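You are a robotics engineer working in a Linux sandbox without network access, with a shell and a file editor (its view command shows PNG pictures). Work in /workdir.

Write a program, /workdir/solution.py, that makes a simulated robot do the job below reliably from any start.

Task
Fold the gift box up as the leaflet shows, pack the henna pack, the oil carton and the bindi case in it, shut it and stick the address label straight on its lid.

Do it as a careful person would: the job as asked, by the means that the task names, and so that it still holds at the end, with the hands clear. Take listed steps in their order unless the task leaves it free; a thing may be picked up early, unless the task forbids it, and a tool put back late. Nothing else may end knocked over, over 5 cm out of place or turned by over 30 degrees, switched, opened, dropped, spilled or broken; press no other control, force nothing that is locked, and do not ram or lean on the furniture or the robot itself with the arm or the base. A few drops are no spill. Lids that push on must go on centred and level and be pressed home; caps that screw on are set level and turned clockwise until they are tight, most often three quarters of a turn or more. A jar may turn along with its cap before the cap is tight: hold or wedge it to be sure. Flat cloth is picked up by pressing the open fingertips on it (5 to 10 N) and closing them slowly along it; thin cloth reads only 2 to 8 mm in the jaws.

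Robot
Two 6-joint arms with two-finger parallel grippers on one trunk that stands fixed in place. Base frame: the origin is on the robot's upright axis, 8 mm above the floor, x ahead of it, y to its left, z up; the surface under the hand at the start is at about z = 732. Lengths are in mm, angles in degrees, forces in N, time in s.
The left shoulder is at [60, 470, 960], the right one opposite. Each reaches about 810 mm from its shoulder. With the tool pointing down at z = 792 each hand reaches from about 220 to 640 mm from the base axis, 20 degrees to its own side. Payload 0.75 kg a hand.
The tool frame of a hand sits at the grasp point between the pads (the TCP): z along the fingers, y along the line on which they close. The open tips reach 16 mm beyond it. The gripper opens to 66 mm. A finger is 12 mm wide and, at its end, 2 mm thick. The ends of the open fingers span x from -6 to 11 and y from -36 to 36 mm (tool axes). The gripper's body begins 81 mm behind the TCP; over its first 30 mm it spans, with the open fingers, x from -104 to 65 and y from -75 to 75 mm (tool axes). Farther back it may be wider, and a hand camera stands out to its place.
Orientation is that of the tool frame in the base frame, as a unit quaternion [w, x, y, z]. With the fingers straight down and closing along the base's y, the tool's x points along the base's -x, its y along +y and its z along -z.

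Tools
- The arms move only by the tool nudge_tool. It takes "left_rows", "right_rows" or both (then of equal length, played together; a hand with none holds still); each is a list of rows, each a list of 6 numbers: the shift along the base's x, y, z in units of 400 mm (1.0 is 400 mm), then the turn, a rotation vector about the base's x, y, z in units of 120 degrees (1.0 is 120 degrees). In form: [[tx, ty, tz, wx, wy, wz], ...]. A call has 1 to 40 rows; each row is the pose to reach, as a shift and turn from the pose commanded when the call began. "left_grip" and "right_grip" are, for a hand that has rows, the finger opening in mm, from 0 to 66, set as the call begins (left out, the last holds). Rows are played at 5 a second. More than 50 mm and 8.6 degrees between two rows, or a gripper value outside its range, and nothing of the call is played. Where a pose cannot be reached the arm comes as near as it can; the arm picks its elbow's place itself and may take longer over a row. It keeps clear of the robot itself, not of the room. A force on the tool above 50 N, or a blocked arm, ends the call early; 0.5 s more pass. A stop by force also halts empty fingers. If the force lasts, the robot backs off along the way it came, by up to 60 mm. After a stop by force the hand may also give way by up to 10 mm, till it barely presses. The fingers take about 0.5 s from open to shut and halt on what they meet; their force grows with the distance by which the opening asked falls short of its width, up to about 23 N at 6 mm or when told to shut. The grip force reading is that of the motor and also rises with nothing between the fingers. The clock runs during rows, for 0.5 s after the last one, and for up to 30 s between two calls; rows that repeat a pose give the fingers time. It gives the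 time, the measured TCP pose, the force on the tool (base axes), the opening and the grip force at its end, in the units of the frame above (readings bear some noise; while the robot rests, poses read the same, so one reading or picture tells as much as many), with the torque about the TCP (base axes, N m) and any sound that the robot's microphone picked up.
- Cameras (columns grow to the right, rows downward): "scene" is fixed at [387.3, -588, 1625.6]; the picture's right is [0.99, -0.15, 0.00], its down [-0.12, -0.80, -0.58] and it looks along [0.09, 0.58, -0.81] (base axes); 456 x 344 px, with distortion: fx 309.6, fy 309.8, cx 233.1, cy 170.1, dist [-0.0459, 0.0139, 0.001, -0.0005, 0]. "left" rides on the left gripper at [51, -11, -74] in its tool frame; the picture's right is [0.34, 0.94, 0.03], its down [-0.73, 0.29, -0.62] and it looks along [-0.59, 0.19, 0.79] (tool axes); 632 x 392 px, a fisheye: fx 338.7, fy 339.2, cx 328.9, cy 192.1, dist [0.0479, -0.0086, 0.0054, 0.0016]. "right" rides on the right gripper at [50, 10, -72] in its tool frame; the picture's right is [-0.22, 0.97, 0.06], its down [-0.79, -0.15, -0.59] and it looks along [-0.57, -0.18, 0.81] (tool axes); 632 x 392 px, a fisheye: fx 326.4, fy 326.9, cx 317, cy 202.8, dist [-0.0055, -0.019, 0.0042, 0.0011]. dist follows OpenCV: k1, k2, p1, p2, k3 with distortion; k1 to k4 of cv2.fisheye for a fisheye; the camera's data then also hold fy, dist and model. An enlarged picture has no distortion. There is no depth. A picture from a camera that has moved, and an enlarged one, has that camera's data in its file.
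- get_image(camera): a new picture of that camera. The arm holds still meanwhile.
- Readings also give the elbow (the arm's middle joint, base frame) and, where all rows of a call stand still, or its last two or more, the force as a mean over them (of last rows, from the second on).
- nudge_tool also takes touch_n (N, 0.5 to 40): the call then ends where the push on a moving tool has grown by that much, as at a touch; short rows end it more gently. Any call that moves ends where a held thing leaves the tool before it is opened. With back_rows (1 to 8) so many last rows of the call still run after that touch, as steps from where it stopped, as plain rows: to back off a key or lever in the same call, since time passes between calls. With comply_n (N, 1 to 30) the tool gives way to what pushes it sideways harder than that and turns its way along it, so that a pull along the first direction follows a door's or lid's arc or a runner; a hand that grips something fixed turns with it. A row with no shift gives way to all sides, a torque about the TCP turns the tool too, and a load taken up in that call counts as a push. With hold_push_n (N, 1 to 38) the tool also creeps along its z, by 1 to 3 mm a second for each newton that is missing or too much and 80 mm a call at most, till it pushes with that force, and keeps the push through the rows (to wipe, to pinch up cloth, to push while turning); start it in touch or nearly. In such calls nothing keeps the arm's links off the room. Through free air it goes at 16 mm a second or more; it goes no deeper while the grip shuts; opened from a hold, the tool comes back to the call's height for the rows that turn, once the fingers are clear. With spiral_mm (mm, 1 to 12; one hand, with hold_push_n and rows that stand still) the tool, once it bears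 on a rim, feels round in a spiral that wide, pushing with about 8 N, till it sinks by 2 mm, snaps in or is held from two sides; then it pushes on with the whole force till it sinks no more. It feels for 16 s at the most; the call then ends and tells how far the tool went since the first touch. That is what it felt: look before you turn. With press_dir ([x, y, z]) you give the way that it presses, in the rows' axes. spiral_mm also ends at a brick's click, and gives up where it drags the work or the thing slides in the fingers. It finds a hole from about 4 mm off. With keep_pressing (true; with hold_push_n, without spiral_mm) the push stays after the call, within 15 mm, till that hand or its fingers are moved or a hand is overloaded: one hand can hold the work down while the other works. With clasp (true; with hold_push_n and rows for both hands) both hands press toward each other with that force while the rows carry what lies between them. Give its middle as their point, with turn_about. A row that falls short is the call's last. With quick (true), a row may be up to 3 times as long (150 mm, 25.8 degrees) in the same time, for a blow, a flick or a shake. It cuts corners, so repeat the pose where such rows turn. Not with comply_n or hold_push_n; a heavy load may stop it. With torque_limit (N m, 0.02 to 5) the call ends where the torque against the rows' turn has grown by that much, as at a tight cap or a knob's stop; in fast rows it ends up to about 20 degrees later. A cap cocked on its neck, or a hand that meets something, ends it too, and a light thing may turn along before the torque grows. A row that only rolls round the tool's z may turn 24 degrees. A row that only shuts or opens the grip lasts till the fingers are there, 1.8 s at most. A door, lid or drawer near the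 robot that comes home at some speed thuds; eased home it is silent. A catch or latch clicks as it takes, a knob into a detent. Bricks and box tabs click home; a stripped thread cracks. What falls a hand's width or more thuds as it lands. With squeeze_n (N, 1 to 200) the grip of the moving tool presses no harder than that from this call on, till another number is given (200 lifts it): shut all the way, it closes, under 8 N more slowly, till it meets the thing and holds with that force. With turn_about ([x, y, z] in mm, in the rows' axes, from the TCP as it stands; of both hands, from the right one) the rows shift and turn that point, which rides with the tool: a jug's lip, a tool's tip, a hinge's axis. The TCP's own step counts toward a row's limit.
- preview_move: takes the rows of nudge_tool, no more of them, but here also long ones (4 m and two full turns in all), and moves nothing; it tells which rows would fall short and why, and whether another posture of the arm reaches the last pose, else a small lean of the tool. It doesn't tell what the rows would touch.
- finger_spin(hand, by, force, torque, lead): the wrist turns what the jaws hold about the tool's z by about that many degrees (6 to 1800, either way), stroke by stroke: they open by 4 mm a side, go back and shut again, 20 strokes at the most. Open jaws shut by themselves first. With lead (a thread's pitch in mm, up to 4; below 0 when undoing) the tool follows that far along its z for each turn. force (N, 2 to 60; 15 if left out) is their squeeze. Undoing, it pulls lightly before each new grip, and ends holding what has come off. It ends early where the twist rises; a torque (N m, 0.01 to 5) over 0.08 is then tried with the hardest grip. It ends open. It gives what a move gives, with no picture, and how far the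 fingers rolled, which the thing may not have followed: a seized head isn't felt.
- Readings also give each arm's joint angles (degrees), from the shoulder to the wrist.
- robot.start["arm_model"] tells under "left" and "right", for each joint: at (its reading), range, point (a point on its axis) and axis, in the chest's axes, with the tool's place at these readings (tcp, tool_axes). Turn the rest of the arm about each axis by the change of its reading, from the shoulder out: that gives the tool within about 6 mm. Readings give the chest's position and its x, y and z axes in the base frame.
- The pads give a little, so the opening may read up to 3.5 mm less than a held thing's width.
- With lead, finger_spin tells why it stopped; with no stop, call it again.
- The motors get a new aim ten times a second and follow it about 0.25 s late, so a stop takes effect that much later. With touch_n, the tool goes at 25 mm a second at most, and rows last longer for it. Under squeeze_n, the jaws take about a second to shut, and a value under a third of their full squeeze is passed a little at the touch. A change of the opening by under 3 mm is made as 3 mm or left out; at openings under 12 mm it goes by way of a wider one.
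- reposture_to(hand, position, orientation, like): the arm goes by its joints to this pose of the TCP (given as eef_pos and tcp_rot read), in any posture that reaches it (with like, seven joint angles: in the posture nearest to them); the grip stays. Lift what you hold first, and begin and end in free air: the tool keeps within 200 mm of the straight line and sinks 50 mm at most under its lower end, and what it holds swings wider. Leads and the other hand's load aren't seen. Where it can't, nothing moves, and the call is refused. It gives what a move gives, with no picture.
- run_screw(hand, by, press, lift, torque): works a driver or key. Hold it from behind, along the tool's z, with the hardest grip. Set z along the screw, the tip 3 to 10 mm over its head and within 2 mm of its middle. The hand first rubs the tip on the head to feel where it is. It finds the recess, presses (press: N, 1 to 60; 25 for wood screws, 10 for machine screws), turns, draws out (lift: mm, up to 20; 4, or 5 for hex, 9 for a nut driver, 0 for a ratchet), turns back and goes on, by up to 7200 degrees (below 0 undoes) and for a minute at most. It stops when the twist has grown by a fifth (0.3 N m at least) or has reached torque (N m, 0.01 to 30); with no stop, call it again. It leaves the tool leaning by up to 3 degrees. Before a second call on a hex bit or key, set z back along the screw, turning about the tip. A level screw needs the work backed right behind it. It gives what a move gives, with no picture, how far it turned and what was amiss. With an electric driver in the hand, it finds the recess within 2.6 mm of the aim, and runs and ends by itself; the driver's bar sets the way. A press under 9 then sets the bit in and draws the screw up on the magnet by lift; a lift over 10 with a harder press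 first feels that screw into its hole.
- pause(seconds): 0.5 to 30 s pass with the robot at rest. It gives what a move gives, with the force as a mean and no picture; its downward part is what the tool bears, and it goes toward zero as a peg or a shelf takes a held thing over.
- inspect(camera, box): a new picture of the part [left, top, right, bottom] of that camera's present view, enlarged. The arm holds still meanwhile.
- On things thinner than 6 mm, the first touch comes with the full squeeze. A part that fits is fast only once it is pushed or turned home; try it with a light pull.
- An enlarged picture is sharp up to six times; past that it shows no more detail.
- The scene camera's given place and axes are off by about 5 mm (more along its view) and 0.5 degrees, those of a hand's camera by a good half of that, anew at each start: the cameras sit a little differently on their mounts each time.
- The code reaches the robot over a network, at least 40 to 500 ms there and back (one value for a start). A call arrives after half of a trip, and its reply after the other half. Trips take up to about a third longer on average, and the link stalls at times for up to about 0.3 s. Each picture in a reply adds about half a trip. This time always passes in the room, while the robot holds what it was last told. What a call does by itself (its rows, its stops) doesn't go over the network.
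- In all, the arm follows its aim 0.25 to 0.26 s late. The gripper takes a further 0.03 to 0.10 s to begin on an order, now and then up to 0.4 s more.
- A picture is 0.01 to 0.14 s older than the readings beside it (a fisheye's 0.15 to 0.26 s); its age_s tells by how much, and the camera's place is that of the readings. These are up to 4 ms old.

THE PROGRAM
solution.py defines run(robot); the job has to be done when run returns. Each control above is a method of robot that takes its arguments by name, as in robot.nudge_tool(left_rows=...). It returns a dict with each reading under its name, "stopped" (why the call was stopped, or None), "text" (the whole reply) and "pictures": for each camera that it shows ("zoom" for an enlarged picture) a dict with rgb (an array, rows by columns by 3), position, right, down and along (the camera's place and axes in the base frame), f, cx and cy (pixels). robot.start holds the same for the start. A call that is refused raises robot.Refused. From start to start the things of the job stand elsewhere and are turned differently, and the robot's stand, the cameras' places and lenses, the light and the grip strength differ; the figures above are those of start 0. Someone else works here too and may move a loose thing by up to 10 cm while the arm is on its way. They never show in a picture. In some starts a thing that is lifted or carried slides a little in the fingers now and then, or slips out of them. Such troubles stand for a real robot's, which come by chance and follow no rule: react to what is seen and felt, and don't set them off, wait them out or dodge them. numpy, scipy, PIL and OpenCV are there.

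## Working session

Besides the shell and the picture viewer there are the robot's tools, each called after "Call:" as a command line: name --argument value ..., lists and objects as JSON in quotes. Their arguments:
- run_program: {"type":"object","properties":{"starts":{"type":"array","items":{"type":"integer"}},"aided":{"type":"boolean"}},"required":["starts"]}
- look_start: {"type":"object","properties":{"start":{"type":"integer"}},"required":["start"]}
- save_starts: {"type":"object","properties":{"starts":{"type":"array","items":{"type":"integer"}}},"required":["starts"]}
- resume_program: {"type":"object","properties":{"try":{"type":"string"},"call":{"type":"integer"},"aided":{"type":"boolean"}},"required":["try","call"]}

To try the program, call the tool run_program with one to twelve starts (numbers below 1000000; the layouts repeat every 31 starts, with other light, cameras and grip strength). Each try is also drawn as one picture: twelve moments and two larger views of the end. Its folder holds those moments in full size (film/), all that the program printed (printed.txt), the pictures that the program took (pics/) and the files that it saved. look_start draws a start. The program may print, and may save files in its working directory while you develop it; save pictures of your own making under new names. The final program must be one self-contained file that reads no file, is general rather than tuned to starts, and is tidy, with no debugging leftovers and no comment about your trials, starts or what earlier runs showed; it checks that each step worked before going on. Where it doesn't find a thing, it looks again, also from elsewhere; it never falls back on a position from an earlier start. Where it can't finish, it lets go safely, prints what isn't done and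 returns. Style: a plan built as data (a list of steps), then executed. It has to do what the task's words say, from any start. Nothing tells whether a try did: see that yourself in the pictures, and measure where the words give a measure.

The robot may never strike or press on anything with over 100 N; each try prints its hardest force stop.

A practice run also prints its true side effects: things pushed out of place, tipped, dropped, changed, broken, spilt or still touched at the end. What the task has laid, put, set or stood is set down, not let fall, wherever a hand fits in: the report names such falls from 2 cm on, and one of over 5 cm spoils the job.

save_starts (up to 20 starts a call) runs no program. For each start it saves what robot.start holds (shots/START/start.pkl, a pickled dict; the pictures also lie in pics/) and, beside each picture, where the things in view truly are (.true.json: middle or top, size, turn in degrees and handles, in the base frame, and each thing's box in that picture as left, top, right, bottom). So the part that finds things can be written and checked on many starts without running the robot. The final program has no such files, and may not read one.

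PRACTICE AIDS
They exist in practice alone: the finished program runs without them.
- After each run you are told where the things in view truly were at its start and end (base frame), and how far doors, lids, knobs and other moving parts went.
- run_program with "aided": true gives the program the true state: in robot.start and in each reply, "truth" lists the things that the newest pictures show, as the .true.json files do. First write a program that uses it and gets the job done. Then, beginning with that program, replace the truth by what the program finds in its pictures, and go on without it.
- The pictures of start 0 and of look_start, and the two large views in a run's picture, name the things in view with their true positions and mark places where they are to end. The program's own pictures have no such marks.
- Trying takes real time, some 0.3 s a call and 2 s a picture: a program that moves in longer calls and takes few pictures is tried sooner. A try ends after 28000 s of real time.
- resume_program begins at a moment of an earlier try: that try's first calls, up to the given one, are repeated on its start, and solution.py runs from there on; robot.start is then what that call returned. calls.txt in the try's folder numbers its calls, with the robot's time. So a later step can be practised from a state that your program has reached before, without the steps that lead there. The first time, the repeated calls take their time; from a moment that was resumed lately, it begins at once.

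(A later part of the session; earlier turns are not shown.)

```bash
cd /workdir && cat src/56_fold.py
```

```text
    # ------------------------------------------------------------ folding

    def pin(self, hand, x, y, spread, lean, force=30.0):
        """Hold the box down with the spread fingertips."""
        r, edge = attitude(0, lean, -90), (10, 0, 0)
        self.rise(hand, 40)
        self.move(hand, [at((x, y, z), r, edge) for z in (90, CARD + 9)], 150, grip=spread)
        self.move(hand, [at((x, y, CARD), r, edge, down * UP) for down in (0, -force)], 30)

    def pry(self, hand, hinge, radius, inward, r, finger, angle, preloads, effort):
        """Start a flat panel's fold by the friction of one fingertip on its cut edge."""
        edge, inward = hinge.behind(0, radius), vec(*inward)
        outside = edge - 4 * inward
        self.move(hand, [at(outside + 90 * UP, r, finger), at(outside + 8 * UP, r, finger)], 150, grip=66)
        self.move(hand, [at(outside, r, finger), at(outside, r, finger, -6 * UP)], 25)
        edge[2] = self.where(hand, finger)[2]
        for _ in range(4):
            self.move(hand, [at(edge, r, finger, share * preloads[0] * inward - down * UP)
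                             for share, down in ((0, 6), (0.5, 7), (1, 6), (1, 5), (1, 4), (1, 3))], 15)
            given = (self.where(hand, finger) - edge) @ inward
            log('  set', self.where(hand, finger) - edge)  # DEV
            if given < 0.5:
                break
            edge = edge + (given + 0.5) * inward
        hinge.point += edge - hinge.behind(0, radius)
        axis, path = np.cross(hinge.flat, hinge.square), [at(edge, r, finger, preloads[0] * inward - down * UP) for down in (2, 1)]
        for share in np.linspace(0, 1, int(angle / 2.5)):
            a = angle * (0.3 * share + 0.7 * share ** 2)
            preload = np.interp(a, (0.42 * angle, angle), preloads) * matrix_of(a * axis) @ inward
            path.append(at(hinge.behind(a, radius), r, finger, preload + effort * np.tanh(a / 15) * hinge.onward(a)))
        self.move(hand, path, 80, dwell=6)
        log('  miss', self.where(hand, finger) - hinge.behind(angle, radius))  # DEV

    def raise_front(self):
        hand = self.near
        self.pin(OTHER[hand], 29, 10, 40, 45)
        hinge, r, finger = Hinge((-51.6, 29, CARD / 2), (-1, 0, 0)), attitude(9, 16, -90), (10, -33, 0)
        self.pry(hand, hinge, 52.1, (1, 0, 0), r, finger, 66, (17, 12), 4.5)
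        self.move(hand, [at(hinge.behind(50, 54), r, finger), at(hinge.behind(45, 66), r, finger)], 60)

    def crease_front(self):
        """Bend the front wall well past upright and hold it there, so that it springs back to about square."""
        hand, hinge, finger = self.near, Hinge((-51.6, 32, CARD / 2), (-1, 0, 0)), (8, -33, 0)
        self.pin(OTHER[hand], 45, 70, 66, 45)
        lean = np.clip((self.box[0][0] - 342) / 2, 4, 14)
        r = attitude(lean, 5, -90)
        self.move(hand, [at((-105, 32, 90), attitude(4, 5, -90), finger), at(hinge.behind(30, 70), r, finger)], 150, grip=66)
        path = [at(hinge.behind(a, 44), attitude(max(0, lean - a / 8), min(22, 5 + a / 4), -90), finger, min(4.5, a / 15) * hinge.onward(a))
                for a in sweep(15, 140)]
        self.move(hand, [at(hinge.behind(10, 62), r, finger)] + path, 60)
        self.wait(10)
        r = attitude(0, 22, -90)
        self.move(hand, [at(hinge.behind(a, 46), r, finger, max(0, a - 100) / 10 * hinge.onward(a)) for a in sweep(125, 60)]
                  + [at((-80, 45, 80), r, finger)], 80)

    def raise_back(self):
        """Raise the back wall by the flap's side edge: pry it off the table, then wrap the pad round that edge."""
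        hand, hinge, inward = self.near, Hinge((51.6, 72, CARD / 2), (1, 0, 0)), vec(0, -1, 0)
        tip, pad, radius = (10, 33, 0), (2, 33, -13), 163

        def wrapped(angle, wrap_angle, slant):
            along, onward = hinge.along(min(angle, 90)), hinge.onward(min(angle, 90))
            y = -inward * cos(wrap_angle) - onward * sin(wrap_angle)
            z = -along * cos(slant) - (onward * cos(wrap_angle) - inward * sin(wrap_angle)) * sin(slant)
            return np.column_stack([np.cross(y, z), y, z])

        def spot(a):
            wrap_angle, slant, preload = (np.interp(a, (7, 30, 60, 75, 90, 118), values) for values in
                                          ((14, 25, 42, 58, 75, 80), (113, 90, 58, 46, 36, 34), (5, 4, 3, 2, 2, 1.5)))
            return at(hinge.behind(a, radius), wrapped(a, wrap_angle, slant), pad, preload * inward + 1.3 * hinge.onward(a))

        self.pin(OTHER[hand], 14, 10, 60, 45, force=34)
        r = wrapped(0, 8, 120)
        self.pry(hand, hinge, radius, inward, r, tip, 38, (7, 6), 1.3)
        self.move(hand, [at(hinge.behind(30, radius) - 8 * inward, r, tip), at(spot(7)[0] - 8 * inward, spot(7)[1])])
        self.pin(OTHER[hand], -9, 70, 26, 52, force=34)
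        self.move(hand, [spot(7)], 25)
        self.move(hand, [spot(a) for a in sweep(15, 118, 8)], 80)
        self.wait(8)
        hinge, r = Hinge((51.6, 58, CARD / 2), (1, 0, 0)), attitude(0, 32, -90)
        self.move(hand, [at(hinge.behind(a, 156), r, (10, 33, 0)) for a in sweep(110, 48)]
                  + [at(hinge.behind(48, 156) + (0, 100, 0), r, (10, 33, 0))], 120)

    def crease_back(self):
        hand, hinge, r = self.near, Hinge((51.6, 58, CARD / 2), (1, 0, 0)), attitude(0, 32, -90)
        self.pin(OTHER[hand], -8, 152, 26, 30)
        finger, first = (10, 25, 0), self.angles["back"] - 14
        self.move(hand, [at(hinge.behind(first, 156) + (0, y, 0), r, finger) for y in (110, 0)], 150, grip=50)
        self.move(hand, [at(hinge.behind(a, 156), r, finger, 1.3 * hinge.onward(a)) for a in sweep(first, 147)], 90)
        self.wait(10)
        self.move(hand, [at(hinge.behind(a, 156), r, finger) for a in sweep(135, 72)] + [at((75, 130, 200), r)], 120)

    def fold_ears(self, hand):
        """Turn in the two ears of a side, and crease them together with the open fingers."""
        self.pin(OTHER[hand], 0, 110, 60, 38)
        for wall in ("back", "front"):
            if self.angles[f"{hand} {wall} ear"] < 45:
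                self.turn_ear(hand, wall)
        r = attitude(0, 52, -90)
        self.move(hand, [at((0, 150, 35), r)], 120, grip=58, dwell=1)
        self.move(hand, [at((0, y, z), r, push=(0, -push, 0)) for y, z, push in ((125, 21, 0), (92, 20, 3))], 50)
        self.move(hand, [at((0, 48, 18), r, push=(0, -5, 0))], 40, grip=66)
        self.wait(11)
        self.move(hand, [at((0, 90, 22), r), at((0, 120, 26), r), at((0, 160, 80), r)], 80)

    def turn_ear(self, hand, wall):
        upright, angle = Hinge((51.6, 85, CARD / 2), (1, 0, 0)), self.angles[wall]
        m = vec(1 if wall == "back" else -1, 1, 1)
        hinge = Hinge(m * upright.behind(angle, 17, 0), (0, 1, 0), m * upright.onward(angle))

        def spot(a, radius=32, effort=0.0, shift=(0, 0, 0)):
            r = attitude(0, np.interp(a, (0, 115), (30, 55) if wall == "back" else (20, 40)), -90)
            return at(hinge.behind(a, radius, 5) + shift, r, push=effort * hinge.onward(a))

        self.move(hand, [spot(-32, 40, shift=(0, y, z)) for y, z in ((40, 25), (0, 4))], 150, grip=0)
        self.move(hand, [spot(a, effort=1.7) for a in sweep(0, 115, 15)], 70, dwell=5)
        self.move(hand, [spot(85), spot(85, shift=(0, 65, 20))], 120)

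    def land_on_ears(self):
        """Lay the flanks of the left hand's open fingers on the two left ears."""
        r, flank = attitude(0, 72, -90), (14.3, 0, -32)
        self.move("left", [at((-15, 115, 90), r, flank), at((0, 93, 65), r, flank)], 120, grip=40)
        self.move("left", [at((2, 91, 63), r, flank)], grip=62, dwell=2)
        self.move("left", [at((2, 90, 53), r, flank), at((2, 90, 51), r, flank, -18 * UP)], 25)

    def draw_ears(self, last):
        """Draw the front and back walls upright by closing the fingers that lie on their ears."""
        r, flank = attitude(0, 72, -90), (14.3, 0, -32)
        for width in sweep(62, last, 11)[1:]:
            self.move("left", [at((2, 89, 49), r, flank, -18 * UP)], 25, grip=width, dwell=1)

    def square_walls(self):
        self.land_on_ears()
        self.draw_ears(35)
        self.wait(3)

    def raise_side(self, hand):
        """Tip the box onto its back edge, set a pad under the side strip's end, put the box down and swing the strip up."""
        holder, hinge, pivot = OTHER[hand], Hinge((-25, 88.3, CARD / 2), (0, 1, 0)), vec(51.6, 0, 0)
        r, tip, pad = attitude(5, 16, -166), (2, -33, 0), (2, -33, -13)
        hold = self.take_wall(holder, 20 if holder in self.clicked else 35)
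        self.move(holder, [at(*compose((pivot - ry(a) @ pivot, ry(a)), hold[:2])) for a in (5, 10, 15)], 30)
        self.move(hand, [at(hinge.behind(9, 120) + z * UP, r, pad) for z in (70, 0)], 150, grip=66)
        self.move(hand, [at(hinge.behind(9, 110), r, pad, -2.5 * hinge.along(9))], 25, dwell=1)
        self.press_down(holder, hold)
        self.move(hand, [at(hinge.behind(a, 109), r, pad, 1.2 * hinge.onward(a) - max(0, 4 - a / 20) * hinge.along(a))
                         for a in sweep(11, 96, 8)], 80)
        self.wait(4)
        self.move(hand, [at(hinge.behind(a, 116), r, tip) for a in sweep(85, 60)] + [at((-22, 170, 125), r, tip)], 120)
        self.free_wall(holder)

    def roll_right_side(self):
        self.land_on_ears()
        self.stand_side("right")
        self.draw_ears(41 if self.angles["right outer"] < 80 else 50)
        self.roll_side("right")
        self.pinch_side("right")

    def roll_left_side(self):
        self.press_down("right", self.take_wall("right", 12))
        self.stand_side("left")
        self.roll_side("left")
        self.free_wall("right")
        self.stand_by("right")
        self.pinch_side("left")

    def hooked(self, side):
        """Whether a side strip's end is already bent over."""
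        return self.angles[side + " top"] + self.angles[side + " inner"] > 70

    def side_locked(self, side):
        """Whether a side wall was heard to click and is seen to stand."""
        square = {f"{side} {name}": 90 for name in ("outer", "top", "inner")}
        if side not in self.clicked:
            self.survey(square)
            return False
        self.angles.update(square, **{f"{side} {wall} ear": 90 for wall in ("front", "back")}, front=89, back=89)
        return self.stands({side + " outer": 90}, 8)

    def take_wall(self, hand, height):
        """Pinch the hand's side wall if that is finished, or else the front wall."""
        if hand in self.clicked:
            self.stand_by(hand, -160)
            points, r = [(-3, 85, z) for z in (72, height)], attitude(14, 0, -180)
        else:
            hinge, angle = Hinge((-51.6, 42, CARD / 2), (-1, 0, 0)), self.angles["front"]
            points, r = [hinge.behind(angle, z, 0) for z in (72, height)], ry(angle - 90) @ attitude(0, 38, -90)
        self.move(hand, [at(points[0], r)], 120, grip=26)
        self.move(hand, [at(points[1], r)], 80)
        self.rig.grip(hand, 0)
        return at(points[1], r)

    def press_down(self, hand, hold):
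        position, r, _ = hold
        self.move(hand, [hold] + [at(position - 3 * UP, r, push=down * UP) for down in (0, -21)], 30)

    def free_wall(self, hand):
        self.rig.move({hand: [(*self.arms[hand].tip, -5 * UP)]})
        self.rig.grip(hand, 26)
        self.rise(hand, 75)

    def stand_side(self, hand):
        """Push a raised, straight side strip upright with the back of the inner finger, and open the fingers."""
        if self.hooked(hand):
            return
        r, outer = attitude(14, 12, -180), Hinge((-3, 88.3, CARD / 2), (0, 1, 0))
        self.move(hand, [at((-3, 192, 125), r), at(outer.behind(30, 122), r)], 150, grip=0)
        self.move(hand, [at(outer.behind(a, np.interp(a, (36, 72), (104, 102)), 5), r) for a in sweep(36, 72)], 60)
        self.move(hand, [at(outer.behind(88, 98, 5), r, (0, 26, 0))], 25, grip=52, dwell=1)

    def roll_side(self, hand):
        """Roll the strip's end over the ears and get the wall between the fingers."""
        if self.hooked(hand):
            r, pad, outer = attitude(11, 20, -172), (0, -33, -9), Hinge((-3, 88.3, CARD / 2), (0, 1, 0))
            self.move(hand, [at((-3, 148, z), r, pad) for z in (95, 44)], 150, grip=66)
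            self.move(hand, [at(outer.behind(a, 53), r, pad, 2.5 * outer.onward(a)) for a in sweep(52, 88)], 60)
        else:
            r, finger, top = attitude(14, 12, -180), (0, 26, 0), Hinge((-3, 85, 56), (0, 0, 1), (0, -1, 0))
            self.move(hand, [at(top.behind(a, 42 - a / 30, 3), r, finger, 2 * top.onward(min(a, 90))) for a in sweep(0, 120)], 60)
        for width, z, out in ((42, 32, 9), (36, 24, 6)):
            self.move(hand, [at((-3, 90.5, z), attitude(14, out, -180), (0, -width / 2, 0), -2 * UP)], 25, grip=width)

    def pinch_side(self, hand):
        """Pinch the wall at its foot, leaning inward so that the closing finger lifts the tab over the floor.

        Then push down and ease the grip till the fingers slide, which drags the tab into its slot.
        """
        self.move(hand, [at((-3, 90.5, 11), attitude(14, 0, -180), (0, -18, 0), -2 * UP)], 25)
        heard = ""
        for lean, width in ((-6, 30), (-8, 26), (-10, 26)):
            r = attitude(14, lean, -180)
            self.move(hand, [at((-3, 91, 11.5), r, (0, -width / 2, 0))], 25, grip=width, dwell=1)
            heard += self.move(hand, [at((-3, 85, 12), r)], 25, grip=0, dwell=5, squeeze_n=20)
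            if self.arms[hand].width < 10.5:
                break
        r, height = attitude(14, -4, -180), self.where(hand)[2]
        for squeeze in (20, 14, 10, 7, 5):
            heard += self.move(hand, [at((-3, 85, height), r, push=-35 * UP)], 25, grip=0, dwell=4, squeeze_n=squeeze)
            if "click" in heard or self.where(hand)[2] < height - 4:
                break
        self.rig.move({hand: [(*self.arms[hand].tip, -2 * UP)]})
        self.rig.grip(hand, 30, squeeze_n=200)
        self.move(hand, [at((-3, 85, 66), r)], 80)
        if "click" in heard:
            self.clicked.add(hand)
        else:
            self.click_side(hand)

    def click_side(self, hand):
        """Press the top of a rolled wall till its tab clicks home."""
        r = attitude(20, 8, -150)
        self.move(hand, [at((0, 83, 66), r)], 100, grip=0, dwell=1)
        for force in (8, 16, 26):
            heard = self.move(hand, [at((0, 83, 57), r, push=-force * UP)], 40, dwell=1)
            if "click" in heard:
                self.clicked.add(hand)
                break
        self.move(hand, [at((0, 83, 57), r), at((0, 83, 75), r)], 60)
```

```bash
cd /workdir && cat src/20_motion.py src/50_job.py src/52_look.py src/54_place.py
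```

```text
# ---------------------------------------------------------------- motion

# Boxes round the fingers, the rail, the camera, its mount and the wrist, in the fingertips' frame.
HAND_PARTS = np.array([((-19, -50, -40), (16, 50, 0)), ((-29, -61, -90), (27, 61, -40)), ((-38, -78, -120), (20, 78, -90)),
                       ((35, -30, -125), (65, 30, -86)), ((-110, -24, -155), (-40, 24, -110)), ((-32, -32, -245), (32, 32, -120))])
BODY = np.array([(x, y, z) for y in range(-660, 661, 15)
                 for x, z in ((80, 888), (110, 888), (140, 888), (171, 888), (171, 860), (171, 830), (171, 800))], float)


def clearance(tip, points):
    """How far a hand keeps from the nearest of some points."""
    points = apply(invert(tip), points)[:, None]
    return np.maximum(HAND_PARTS[:, 0] - points, points - HAND_PARTS[:, 1]).max(-1).min()


def finger_shapes(width):
    """Points round each finger, in the fingertips' frame."""
    ends = [[(x, y + width / 2, z) for x in xs for y in (-1, thick)] for xs, thick, z in (((-6, 11), 3, 1), ((-25, 19), 24, -55))]
    points = np.linspace(*ends, 5).reshape(-1, 3)
    return points, points * (1, -1, 1)


class Arm:
    """One arm: where its fingertips truly are, and what to command to get them somewhere."""

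    SAG = vec(0, -0.15, -0.13, -0.55, -0.4, 0)
    FRICTION = vec(0.28, 0.7, 0.38, 0.1, 0.1, 0.3)
    COMPLIANCE = vec(0.6, 0.21, 0.26, 0.85, 0.5, 1.5)
    push = np.zeros(3)
    lead = np.zeros(6)
    trims = 12

    def __init__(self, hand, reply):
        self.hand = hand
        self.offset, self.flex, self.shift = np.zeros(6), np.zeros(6), np.zeros(3)
        self.sag, self.friction = self.SAG.copy(), self.FRICTION.copy()
        self.heading = np.zeros(6)
        self.history = []
        self.read(reply)
        self.aim = self.q.copy()
        self.command = forward(hand, self.motor_angles(self.q, self.heading))[0], DOWN

    def read(self, reply):
        self.q = inverse(self.hand, read_pose(reply, self.hand))
        self.width = reply[self.hand + "_width"]

    def tip_at(self, q):
        p, r = forward(self.hand, q + self.offset + self.flex * gravity_load(self.hand, q))
        return p + self.shift + TCP_TO_TIP * r[:, 2], r

    @property
    def tip(self):
        return self.tip_at(self.q)

    @property
    def goal(self):
        return self.tip_at(self.aim)

    def joints_for(self, tip):
        q = inverse(self.hand, (tip[0] - self.shift - TCP_TO_TIP * tip[1][:, 2], tip[1])) - self.offset
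        return q - self.flex * gravity_load(self.hand, q - self.flex * gravity_load(self.hand, q))

    def reaches(self, tip, margin=0.0):
        q = self.joints_for(tip)
        return bool(np.all(q > JOINT_LOW + margin) and np.all(q < JOINT_HIGH - margin))

    def motor_angles(self, q, heading):
        return q + self.sag * gravity_load(self.hand, q) + self.friction * heading

    def rows_for(self, steps):
        """Rows that lead the joints by their sag, their friction and the push wanted at each pose."""
        origin, rows = self.command, []
        for tip, self.push in steps:
            q = self.joints_for(tip)
            _, points, axes = chain(self.hand, q)
            lead = self.COMPLIANCE * np.sum(np.cross(tip[0] - points, self.push) * axes, 1) / 1000
            self.heading = np.clip(self.heading + (q + lead - self.aim - self.lead) / 0.1, -1, 1)
            self.aim, self.lead = q, lead
            self.command = forward(self.hand, self.motor_angles(q, self.heading) + lead)
            rows.append(np.r_[(self.command[0] - origin[0]) / 400, turn_of(self.command[1] @ origin[1].T) / 120].tolist())
        return rows

    def halt(self):
        """After a stop the robot commands the pose at which the arm stays where it is."""
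        self.command = forward(self.hand, self.q + 0.85 * self.sag * gravity_load(self.hand, self.q))
        self.aim, self.push, self.lead, self.heading, self.trims = self.q, np.zeros(3), np.zeros(6), np.zeros(6), 1

    def trim(self):
        """After a move through free air: correct the command's zero by the running mean of the misses."""
        implied = forward(self.hand, self.motor_angles(self.q, self.heading))
        self.trims = self.trims + 1 if np.linalg.norm(implied[0] - self.command[0]) < 6 else 1
        self.command = blend(self.command, implied, 1 / self.trims)

    def remember(self):
        self.history.append((self.command, self.q, self.heading, gravity_load(self.hand, self.q)))

    def learn_servo(self):
        """Fit sag, friction and the command's zero to the moves remembered in free air."""
        spread = np.r_[[6.0] * 3, [0.3] * 3, 0.001, 0.02, 0.02, 0.1, 0.1, 0.001, 0.3 * self.FRICTION]

        def misfit(x):
            errors = [inverse(self.hand, (p + x[:3], r @ matrix_of(x[3:6]))) - q
                      - (self.SAG + x[6:12]) * load - (self.FRICTION + x[12:]) * heading
                      for (p, r), q, heading, load in self.history]
            return np.r_[(np.array(errors) / vec(0.08, 0.2, 0.2, 0.2, 0.2, 0.2)).ravel(), x / spread]

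        x = least_squares(misfit, np.zeros(18), loss="soft_l1", max_nfev=8).x
        self.command = self.command[0] + x[:3], self.command[1] @ matrix_of(x[3:6])
        self.sag, self.friction = self.SAG + x[6:12], self.FRICTION + x[12:]
        self.history = []


class Rig:
    """Both arms and the cameras."""

    def __init__(self, robot):
        self.robot = robot
        self.reply = robot.start
        self.arms = {hand: Arm(hand, robot.start) for hand in HANDS}
        self.mounts = {hand: compose(invert(self.arms[hand].tip), camera_pose(robot.start["pictures"][hand]))
                       for hand in HANDS}
        self.given_mounts = dict(self.mounts)

    def spread(self, paths, speed):
        """Each hand's waypoints as one (pose, push) for each row."""
        tips = {hand: [(self.arms[hand].goal, self.arms[hand].push)] for hand in paths}
        for leg in range(max(len(path) for path in paths.values())):
            ends = {}
            for hand, path in paths.items():
                position, rotation, push = (*path[min(leg, len(path) - 1)], np.zeros(3))[:3]
                ends[hand] = *tips[hand][-1], (position, rotation), push
            count = max(max(np.linalg.norm(b[0] - a[0]) / min(speed / 5, 32), np.linalg.norm(g - f) / 5,
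                            np.linalg.norm(turn_of(b[1] @ a[1].T)) / min(speed / 10, 5.5)) for a, f, b, g in ends.values())
            count = max(1, int(np.ceil(count - 1e-3)))
            for hand, (a, f, b, g) in ends.items():
                tips[hand] += [(blend(a, b, t), f + t * (g - f)) for t in np.arange(1, count + 1) / count]
        return {hand: poses[1:] for hand, poses in tips.items()}

    def move(self, paths, speed=100.0, grips=None, dwell=0, **options):
        """Lead the fingertips through (position, rotation[, push]) at `speed` mm/s; two paths go in step.

        Returns all that the robot told meanwhile.
        """
        tips = {hand: poses + poses[-1:] * dwell for hand, poses in self.spread(paths, speed).items()}
        for hand, poses in tips.items():
            if not all(self.arms[hand].reaches(pose) for pose, _ in poses):
                raise Failed(f"the {hand} hand cannot reach along its path")
        heard = ""
        for first in range(0, len(next(iter(tips.values()))), 40):
            call = {hand + "_rows": self.arms[hand].rows_for(poses[first:first + 40]) for hand, poses in tips.items()}
            call.update({hand + "_grip": float(width) for hand, width in (grips or {}).items() if first == 0})
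            heard += self.play(dict(call, **options))
            if self.reply["stopped"]:
                rest = {hand: [(*arm.goal, arm.push)] for hand, arm in self.arms.items()}
                for arm in self.arms.values():
                    arm.halt()
                if "left the tool" not in self.reply["stopped"]:
                    raise Failed("a hand ran into something")
                row = first + int(re.search(r"\d+", self.reply["stopped"]).group())
                rest.update({hand: [(*pose, push) for pose, push in poses[min(row, len(poses)) - 1:]] for hand, poses in tips.items()})
                return heard + self.move(rest, speed, grips, **options)
        return heard

    def play(self, call):
        self.reply = self.robot.nudge_tool(**call)
        for arm in self.arms.values():
            arm.read(self.reply)
        if "out of reach" in self.reply["text"]:
            raise Failed("a pose was out of reach")
        return self.reply["text"]

    def grip(self, hand, width, **options):
        self.move({hand: [(*self.arms[hand].goal, self.arms[hand].push)]}, grips={hand: width}, dwell=3, **options)
        return self.arms[hand].width

    def look(self, camera):
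        picture = self.robot.get_image(camera=camera)["pictures"][camera]
        pose = compose(self.arms[camera].tip, self.mounts[camera]) if camera in HANDS else camera_pose(picture)
        view = View(picture, pose)
        for arm in self.arms.values():
            for finger in finger_shapes(arm.width):
                view.hide(apply(arm.tip, finger))
        return view


# ---------------------------------------------------------------- moves in the box's frame

MIRROR = {"left": np.eye(3), "right": np.diag([1.0, -1, 1])}
NO_PUSH = (0, 0, 0)
GRASP_HEIGHT = 5.0
GENTLE_GRIP = 9.0
LID_MIDDLE, LID_HEIGHT = 2.0, 52.5


def attitude(back=0.0, out=0.0, roll=0.0):
    """A left hand that leans toward the box's front and to its own side.

    At roll 0 it closes along y, at roll -90 along x with its camera on the outer side.
    """
    return matrix_of([-out, -back, 0]) @ rz(roll) @ DOWN


def at(point, rotation, finger=(0, 0, 0), push=NO_PUSH):
    """The waypoint that puts a spot on the fingertips at a point, pushing there."""
    return vec(*point) - rotation @ vec(*finger), rotation, vec(*push)


def nearer_hand(pose):
    return "left" if pose[0][1] > 0 else "right"


def each(hands):
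    return (hands,) if hands in HANDS else hands


def sweep(first, last, step=10.0):
    return np.linspace(first, last, int(np.ceil(abs(last - first) / step)) + 1)


class Hinge:
    """A crease through a point; its panel points one way when flat and another when folded square."""

    def __init__(self, point, flat, square=(0, 0, 1)):
        self.point, self.flat, self.square = vec(*point), vec(*flat), vec(*square)

    def along(self, angle):
        return self.flat * cos(angle) + self.square * sin(angle)

    def onward(self, angle):
        return self.along(angle + 90)

    def behind(self, angle, radius, depth=CARD / 2):
        return self.point + radius * self.along(angle) - depth * self.onward(angle)


class Job:
    """The robot at work. Waypoints are written for the left hand and mirrored for the right one."""

    def __init__(self, rig):
        self.rig, self.arms = rig, rig.arms
        self.box = self.first_place = None
        self.angles = dict.fromkeys(PANELS, 0.0)
        self.things = {}
        self.clicked = set()
        self.clings = False

    @property
    def near(self):
        return nearer_hand(self.box)

    def placed(self, hand, waypoint, frame=None):
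        m, frame, (position, rotation, push) = MIRROR[hand], frame or self.box, waypoint
        return *compose(frame, (m @ position, m @ rotation @ m)), frame[1] @ m @ push

    def move(self, hands, path, speed=100.0, grip=None, dwell=0, frame=None, **options):
        """Follow waypoints. A hand that holds the box down braces it against the other hand's push."""
        paths = {hand: [self.placed(hand, waypoint, frame) for waypoint in path] for hand in each(hands)}
        grips = None if grip is None else dict.fromkeys(paths, grip)
        for hand, arm in self.arms.items():
            if hand not in paths and arm.push[2] < -20:
                paths[hand] = [(*arm.goal, vec(*-0.7 * push[:2], arm.push[2])) for _, _, push in paths[OTHER[hand]]]
        return self.rig.move(paths, speed, grips, dwell, **options)

    def unplaced(self, hand, pose, frame=None):
        m, (position, rotation) = MIRROR[hand], compose(invert(frame or self.box), pose)
        return m @ position, m @ rotation @ m

    def where(self, hand, finger=(0, 0, 0)):
        return apply(self.unplaced(hand, self.arms[hand].tip), finger)

    def wait(self, seconds):
        self.rig.robot.pause(seconds=seconds)

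    def rise(self, hand, height):
        position, rotation = self.unplaced(hand, self.arms[hand].goal)
        if position[2] < height:
            self.move(hand, [at(position, rotation), at((*position[:2], height), rotation)], 120)

    def stand_by(self, hand, roll=-90):
        self.rise(hand, 75)
        self.move(hand, [at((-15, 175, 125), attitude(10, 20, roll))], 150)
        self.arms[hand].trim()

    def is_free(self, hand, tip):
        return self.arms[hand].reaches(tip, 4) and clearance(tip, BODY) > 13

    def can_follow(self, hand, path, frame=None):
        return all(self.is_free(hand, self.placed(hand, waypoint, frame)[:2]) for waypoint in path)

    def obstacles(self):
        """Points on the robot's body and on the box."""
        poses = panel_poses(self.angles).values()
        return np.vstack([BODY] + [apply(compose(self.box, pose), points[::2]) for pose, (points, _) in zip(poses, Edges.RIMS)])

    def travel(self, hand, target, height, grip=None):
        """Go by the joints from above where the hand is to above a pose, over whatever is in the way."""
        arm, top, obstacles, path = self.arms[hand], self.box[0][2] + height, self.obstacles(), []
        ends = [arm.joints_for((vec(*position[:2], max(position[2], top)), rotation)) for position, rotation in (arm.goal, target[:2])]
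        for q in np.linspace(*ends, int(np.abs(ends[1] - ends[0]).max() / 12) + 2):
            position, rotation = arm.tip_at(q)
            position[2] = max(position[2], top)
            while clearance((position, rotation), obstacles) < 10:
                position[2] += 10
            path.append((position, rotation))
        self.rig.move({hand: path}, 160, None if grip is None else {hand: grip})

    def rest(self, hands):
        for hand in each(hands):
            self.travel(hand, rest_pose(hand), 110)

    def draw_back(self):
        """Let go, and take each hand out of the work along its fingers."""
        for hand, arm in self.arms.items():
            position, rotation = arm.tip
            for distance, grips in ((3, None), (4, {hand: min(66, arm.width + 20)}), (45, None)):
                pose = position - distance * rotation[:, 2], rotation
                if arm.reaches(pose):
                    self.rig.move({hand: [pose]}, 60, grips, 1, squeeze_n=200)

    # ------------------------------------------------------------ looking

    def calibrate(self):
        """Learn both arms' errors and the table's height from pictures of the flat blank."""
        rig = self.rig
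        blank = find_blank(rig)
        rig.move({hand: [rest_pose(hand)] for hand in HANDS}, 160)
        shots = {hand: survey_blank(rig, hand, blank) for hand in HANDS}
        if min(map(len, shots.values())) < 7:
            raise Failed("too few pictures show the flat box")
        blank, misses = solve_calibration(rig, shots, blank)
        log("calibration", [len(s) for s in shots.values()], misses.round(1), blank[0], yaw_of(blank))  # DEV
        if np.sum(misses > 1.8) > 3:
            raise Failed("the pictures of the flat box disagree")
        for arm in self.arms.values():
            arm.learn_servo()
        self.box = self.first_place = blank

    def look_round(self, hand, target, distance):
        """Pictures of a place, each from as new a direction as the arm allows."""
        arm, obstacles, choices, rays = self.arms[hand], self.obstacles(), [], [vec(0, 0, 1)]
        bearing = atan2(*(target - shoulder(hand))[1::-1])
        for lean, tilt, roll in itertools.product(range(-30, 50, 15), range(-30, 31, 15), (-110, -70, -30, 10, 50, 90)):
            tip = viewpoint(self.rig, hand, target, rz(bearing) @ ry(lean) @ rx(tilt) @ rz(roll * SIDE[hand]) @ DOWN, distance)
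            q, ray = arm.joints_for(tip), unit(target - compose(tip, self.rig.mounts[hand])[0])
            if (ray[2] < -0.72 and tip[0][2] > self.box[0][2] + 105 and abs(q[3]) < 80
                    and arm.reaches(tip, 9) and clearance(tip, obstacles) > 30):
                choices.append((tip, q, ray))
        while choices:
            merits = [min(45, *(acos(ray @ other) for other in rays)) - 0.3 * acos(-ray[2]) - 0.06 * np.abs(q - arm.q).sum()
                      for _, q, ray in choices]
            tip, _, ray = choices.pop(int(np.argmax(merits)))
            rays.append(ray)
            self.travel(hand, tip, 105, grip=66)
            self.rig.move({hand: [tip]})
            yield self.rig.look(hand)

    def overview(self, hand, y):
        """Two pictures of the table on a hand's own side."""
        self.rest(hand)
        views = []
        for x, lean in ((250, 22), (380, 8)):
            self.rig.move({hand: [(vec(x, y * SIDE[hand], 1030), rz(-20 * SIDE[hand]) @ ry(lean) @ DOWN)]}, 160, {hand: 66}, 1)
            views.append(self.rig.look(hand))
        return views

    def likely_places(self, hand, name):
        """Where a thing was last seen, then where pictures from above suggest it."""
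        if name in self.things:
            yield self.things.pop(name).pose[0]
        bottom = self.box[0][2] + {BOARD: 0, LABEL: FEEDER_HEIGHT}.get(name, USUAL_SIZES[BOARD][2])
        for y in (340, 220, 430):
            views = self.overview(hand, y)
            yield search_block(views, name, USUAL_SIZES[name], bottom, (430, (y - 40) * SIDE[hand]), 280).pose[0]

    def find(self, name):
        hand = "right" if name == LABEL else "left"
        for place in self.likely_places(hand, name):
            views = []
            for view in itertools.islice(self.look_round(hand, place, 300 if name == BOARD else 210), 3):
                views.append(view)
                block = len(views) > 1 and match_block(views, name, self.box[0][2], place)
                if block:
                    self.things[name] = block
                    return block
        raise Failed(f"the {name} is nowhere to be seen")

    def survey(self, expected):
        """Learn the box's place and its panels' angles from both sides and from the front."""
        ranges = {name: (0, 110) if name in expected else (angle - 10, angle + 10) for name, angle in self.angles.items()
                  if name in expected or (name in ("front", "back", "lid") and self.angles["back"] > 30)}
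        angles = dict(self.angles, **expected)
        for hand in sorted(HANDS, key=lambda hand: -self.where(hand)[2]):
            self.stand_by(hand)
        self.rig.move({hand: [arm.goal] for hand, arm in self.arms.items()}, grips=dict.fromkeys(HANDS, 66), dwell=1)
        views = [self.rig.look(hand) for hand in HANDS]
        for hand in (self.near, OTHER[self.near]):
            self.move(hand, [at((-60, 45, 150), attitude(18, 5, -25))], 150, dwell=1)
            views.append(self.rig.look(hand))
            self.stand_by(hand)
            box, seen = track_box(views, self.box if len(views) == 3 else search_box(views, self.box, angles), angles, ranges)
            evidence = agreement(views, box, seen)
            log('  survey', len(views), '%.0f of %d' % (evidence.sum(), np.count_nonzero(evidence)))  # DEV
            if evidence.sum() > 0.35 * np.count_nonzero(evidence):
                self.box, self.angles = box, seen
                return
        raise Failed("the box does not look as it should")

    def stands(self, expected, slack):
        """Whether panels are seen at the angles expected."""
        self.survey(expected)
        return all(abs(self.angles[name] - angle) <= slack for name, angle in expected.items())

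    # ------------------------------------------------------------ making room

    def room(self, pose, low, high):
        """How far two sets of points in the box's frame keep from the gift board and from the label feeder."""
        board, feeder = self.things[BOARD], compose(self.things[LABEL].pose, (vec(32, 0, 0), np.eye(3)))
        return min((np.abs(apply(compose(invert(other), pose), points)) - half)[:, :2].max(1).min()
                   for other, half, points in ((board.pose, board.size / 2 + BOARD_RIM, low), (feeder, vec(71, 60, 0), high)))

    def better_place(self, needs):
        """A clearly better place for the box than its present one, or None."""
        low, high = (np.vstack([edge_points(outline, 10)[0] * share for share in (0.6, 1)]) for outline in (needs.low, needs.high))
        footing = [(x, y, 0) for x, y in needs.footing]

        def cost(pose):
            (x, y, _), yaw, hand = pose[0], yaw_of(pose), needs.hand or nearer_hand(pose)
            stretch = np.linalg.norm(apply(pose, MIRROR[hand] @ needs.wrist) - shoulder(hand))
            overhang = OUTLINE[:, 0].min() - apply(compose(invert(self.first_place), pose), footing)[:, 0].min()
            faults = ((needs.xs[0] - x, 1.5), (x - needs.xs[1], 0.4), (needs.ys[0] - y, 1.5), (y - needs.ys[1], 1.5), (abs(y), 0.05),
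                      (abs(yaw), 0.5), (abs(yaw + 2) - 6, 3), (stretch - 565, 1.5), (overhang - 2, 2), (14 - self.room(pose, low, high), 3))
            return sum(weight * max(0, fault) for fault, weight in faults)

        best = min(((vec(x, y, self.box[0][2]), rz(yaw)) for x in range(339, 406, 6) for y in range(-100, 101, 5) for yaw in (-12, -8, -4, 0, 4)),
                   key=lambda pose: cost(pose) + 0.1 * abs(pose[0][0] - 375))
        log('  place', best[0], round(yaw_of(best)), 'cost %.0f now %.0f' % (cost(best), cost(self.box)))  # DEV
        return best if cost(best) + 16 < cost(self.box) else None

    def make_room(self, needs):
        self.survey({})
        start, place = self.box, self.better_place(needs)
        if place:
            (self.drag_box if self.clicked else self.slide_blank)(place)
            self.survey({})
            self.clings |= apart(start, self.box) < 0.35 * apart(start, place)

    def drag_box(self, place):
        """Draw the box to a place by a finished side wall."""
        hand = nearer_hand(blend(self.box, place, 0.5)) if "left" in self.clicked else "right"
        waypoint = self.take_wall(hand, 28)
        self.move(hand, [waypoint], 50, dwell=1, frame=place)
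        self.box = place
        self.free_wall(hand)

    def slide_blank(self, place):
        """Slide the flat blank by the roomiest way: under the fingertips or, if it clings to the table, by two notches."""
        start, rim = self.box, edge_points(OUTLINE, 8)[0]
        corners = [blend(start, place, 0.5)] + [(vec(a[0][0], b[0][1], a[0][2]), turned[1])
                                                for a, b in ((start, place), (place, start)) for turned in (start, place)]
        ways = [[blend(a, b, t) for a, b in ((start, corner), (corner, place)) for t in (0.25, 0.5, 0.75, 1)] for corner in corners]
        way = max(ways, key=lambda way: min(8, *(self.room(pose, rim, rim) for pose in way)))

        def spot(hand, pose, point, force):
            """The hand leans so that the arm stays stretched: a folded arm digs its fingertips in as they slide."""
            point, r, _ = self.placed(hand, at(point, attitude(roll=70)), pose)
            ray = (point - shoulder(hand)) * (1, 1, 0)
            r = matrix_of(np.interp(np.linalg.norm(ray), (510, 650, 730), (8, -29, -44)) * np.cross(UP, unit(ray))) @ r
            return at(point - min(r[2] @ (x, y, 0) for x in (-5, 10) for y in (-2, 2)) * UP, r, push=-force * UP)

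        def both(spots, speed, **options):
            self.rig.move({hand: [spot(hand, *values) for values in spots] for hand in HANDS}, speed, **options)

        landing, seat, force = (vec(109, 104, 0), vec(105.5, 88, 0), 5) if self.clings else (vec(30, 125, CARD), vec(30, 125, CARD), 8)
        both([(start, landing + z * UP, 0) for z in (105, 9)], 150, grips=dict.fromkeys(HANDS, 0))
        both([(start, landing, 0), (start, landing, force), (start, seat, force)], 30)
        both([(pose, seat, force) for pose in way] + [(place, seat, share * force) for share in (1, 0.8, 0.6, 0.4, 0.2, 0)], 45)
        both([(place, seat + z * UP, 0) for z in (5, 72)], 100)
        self.box = place
```

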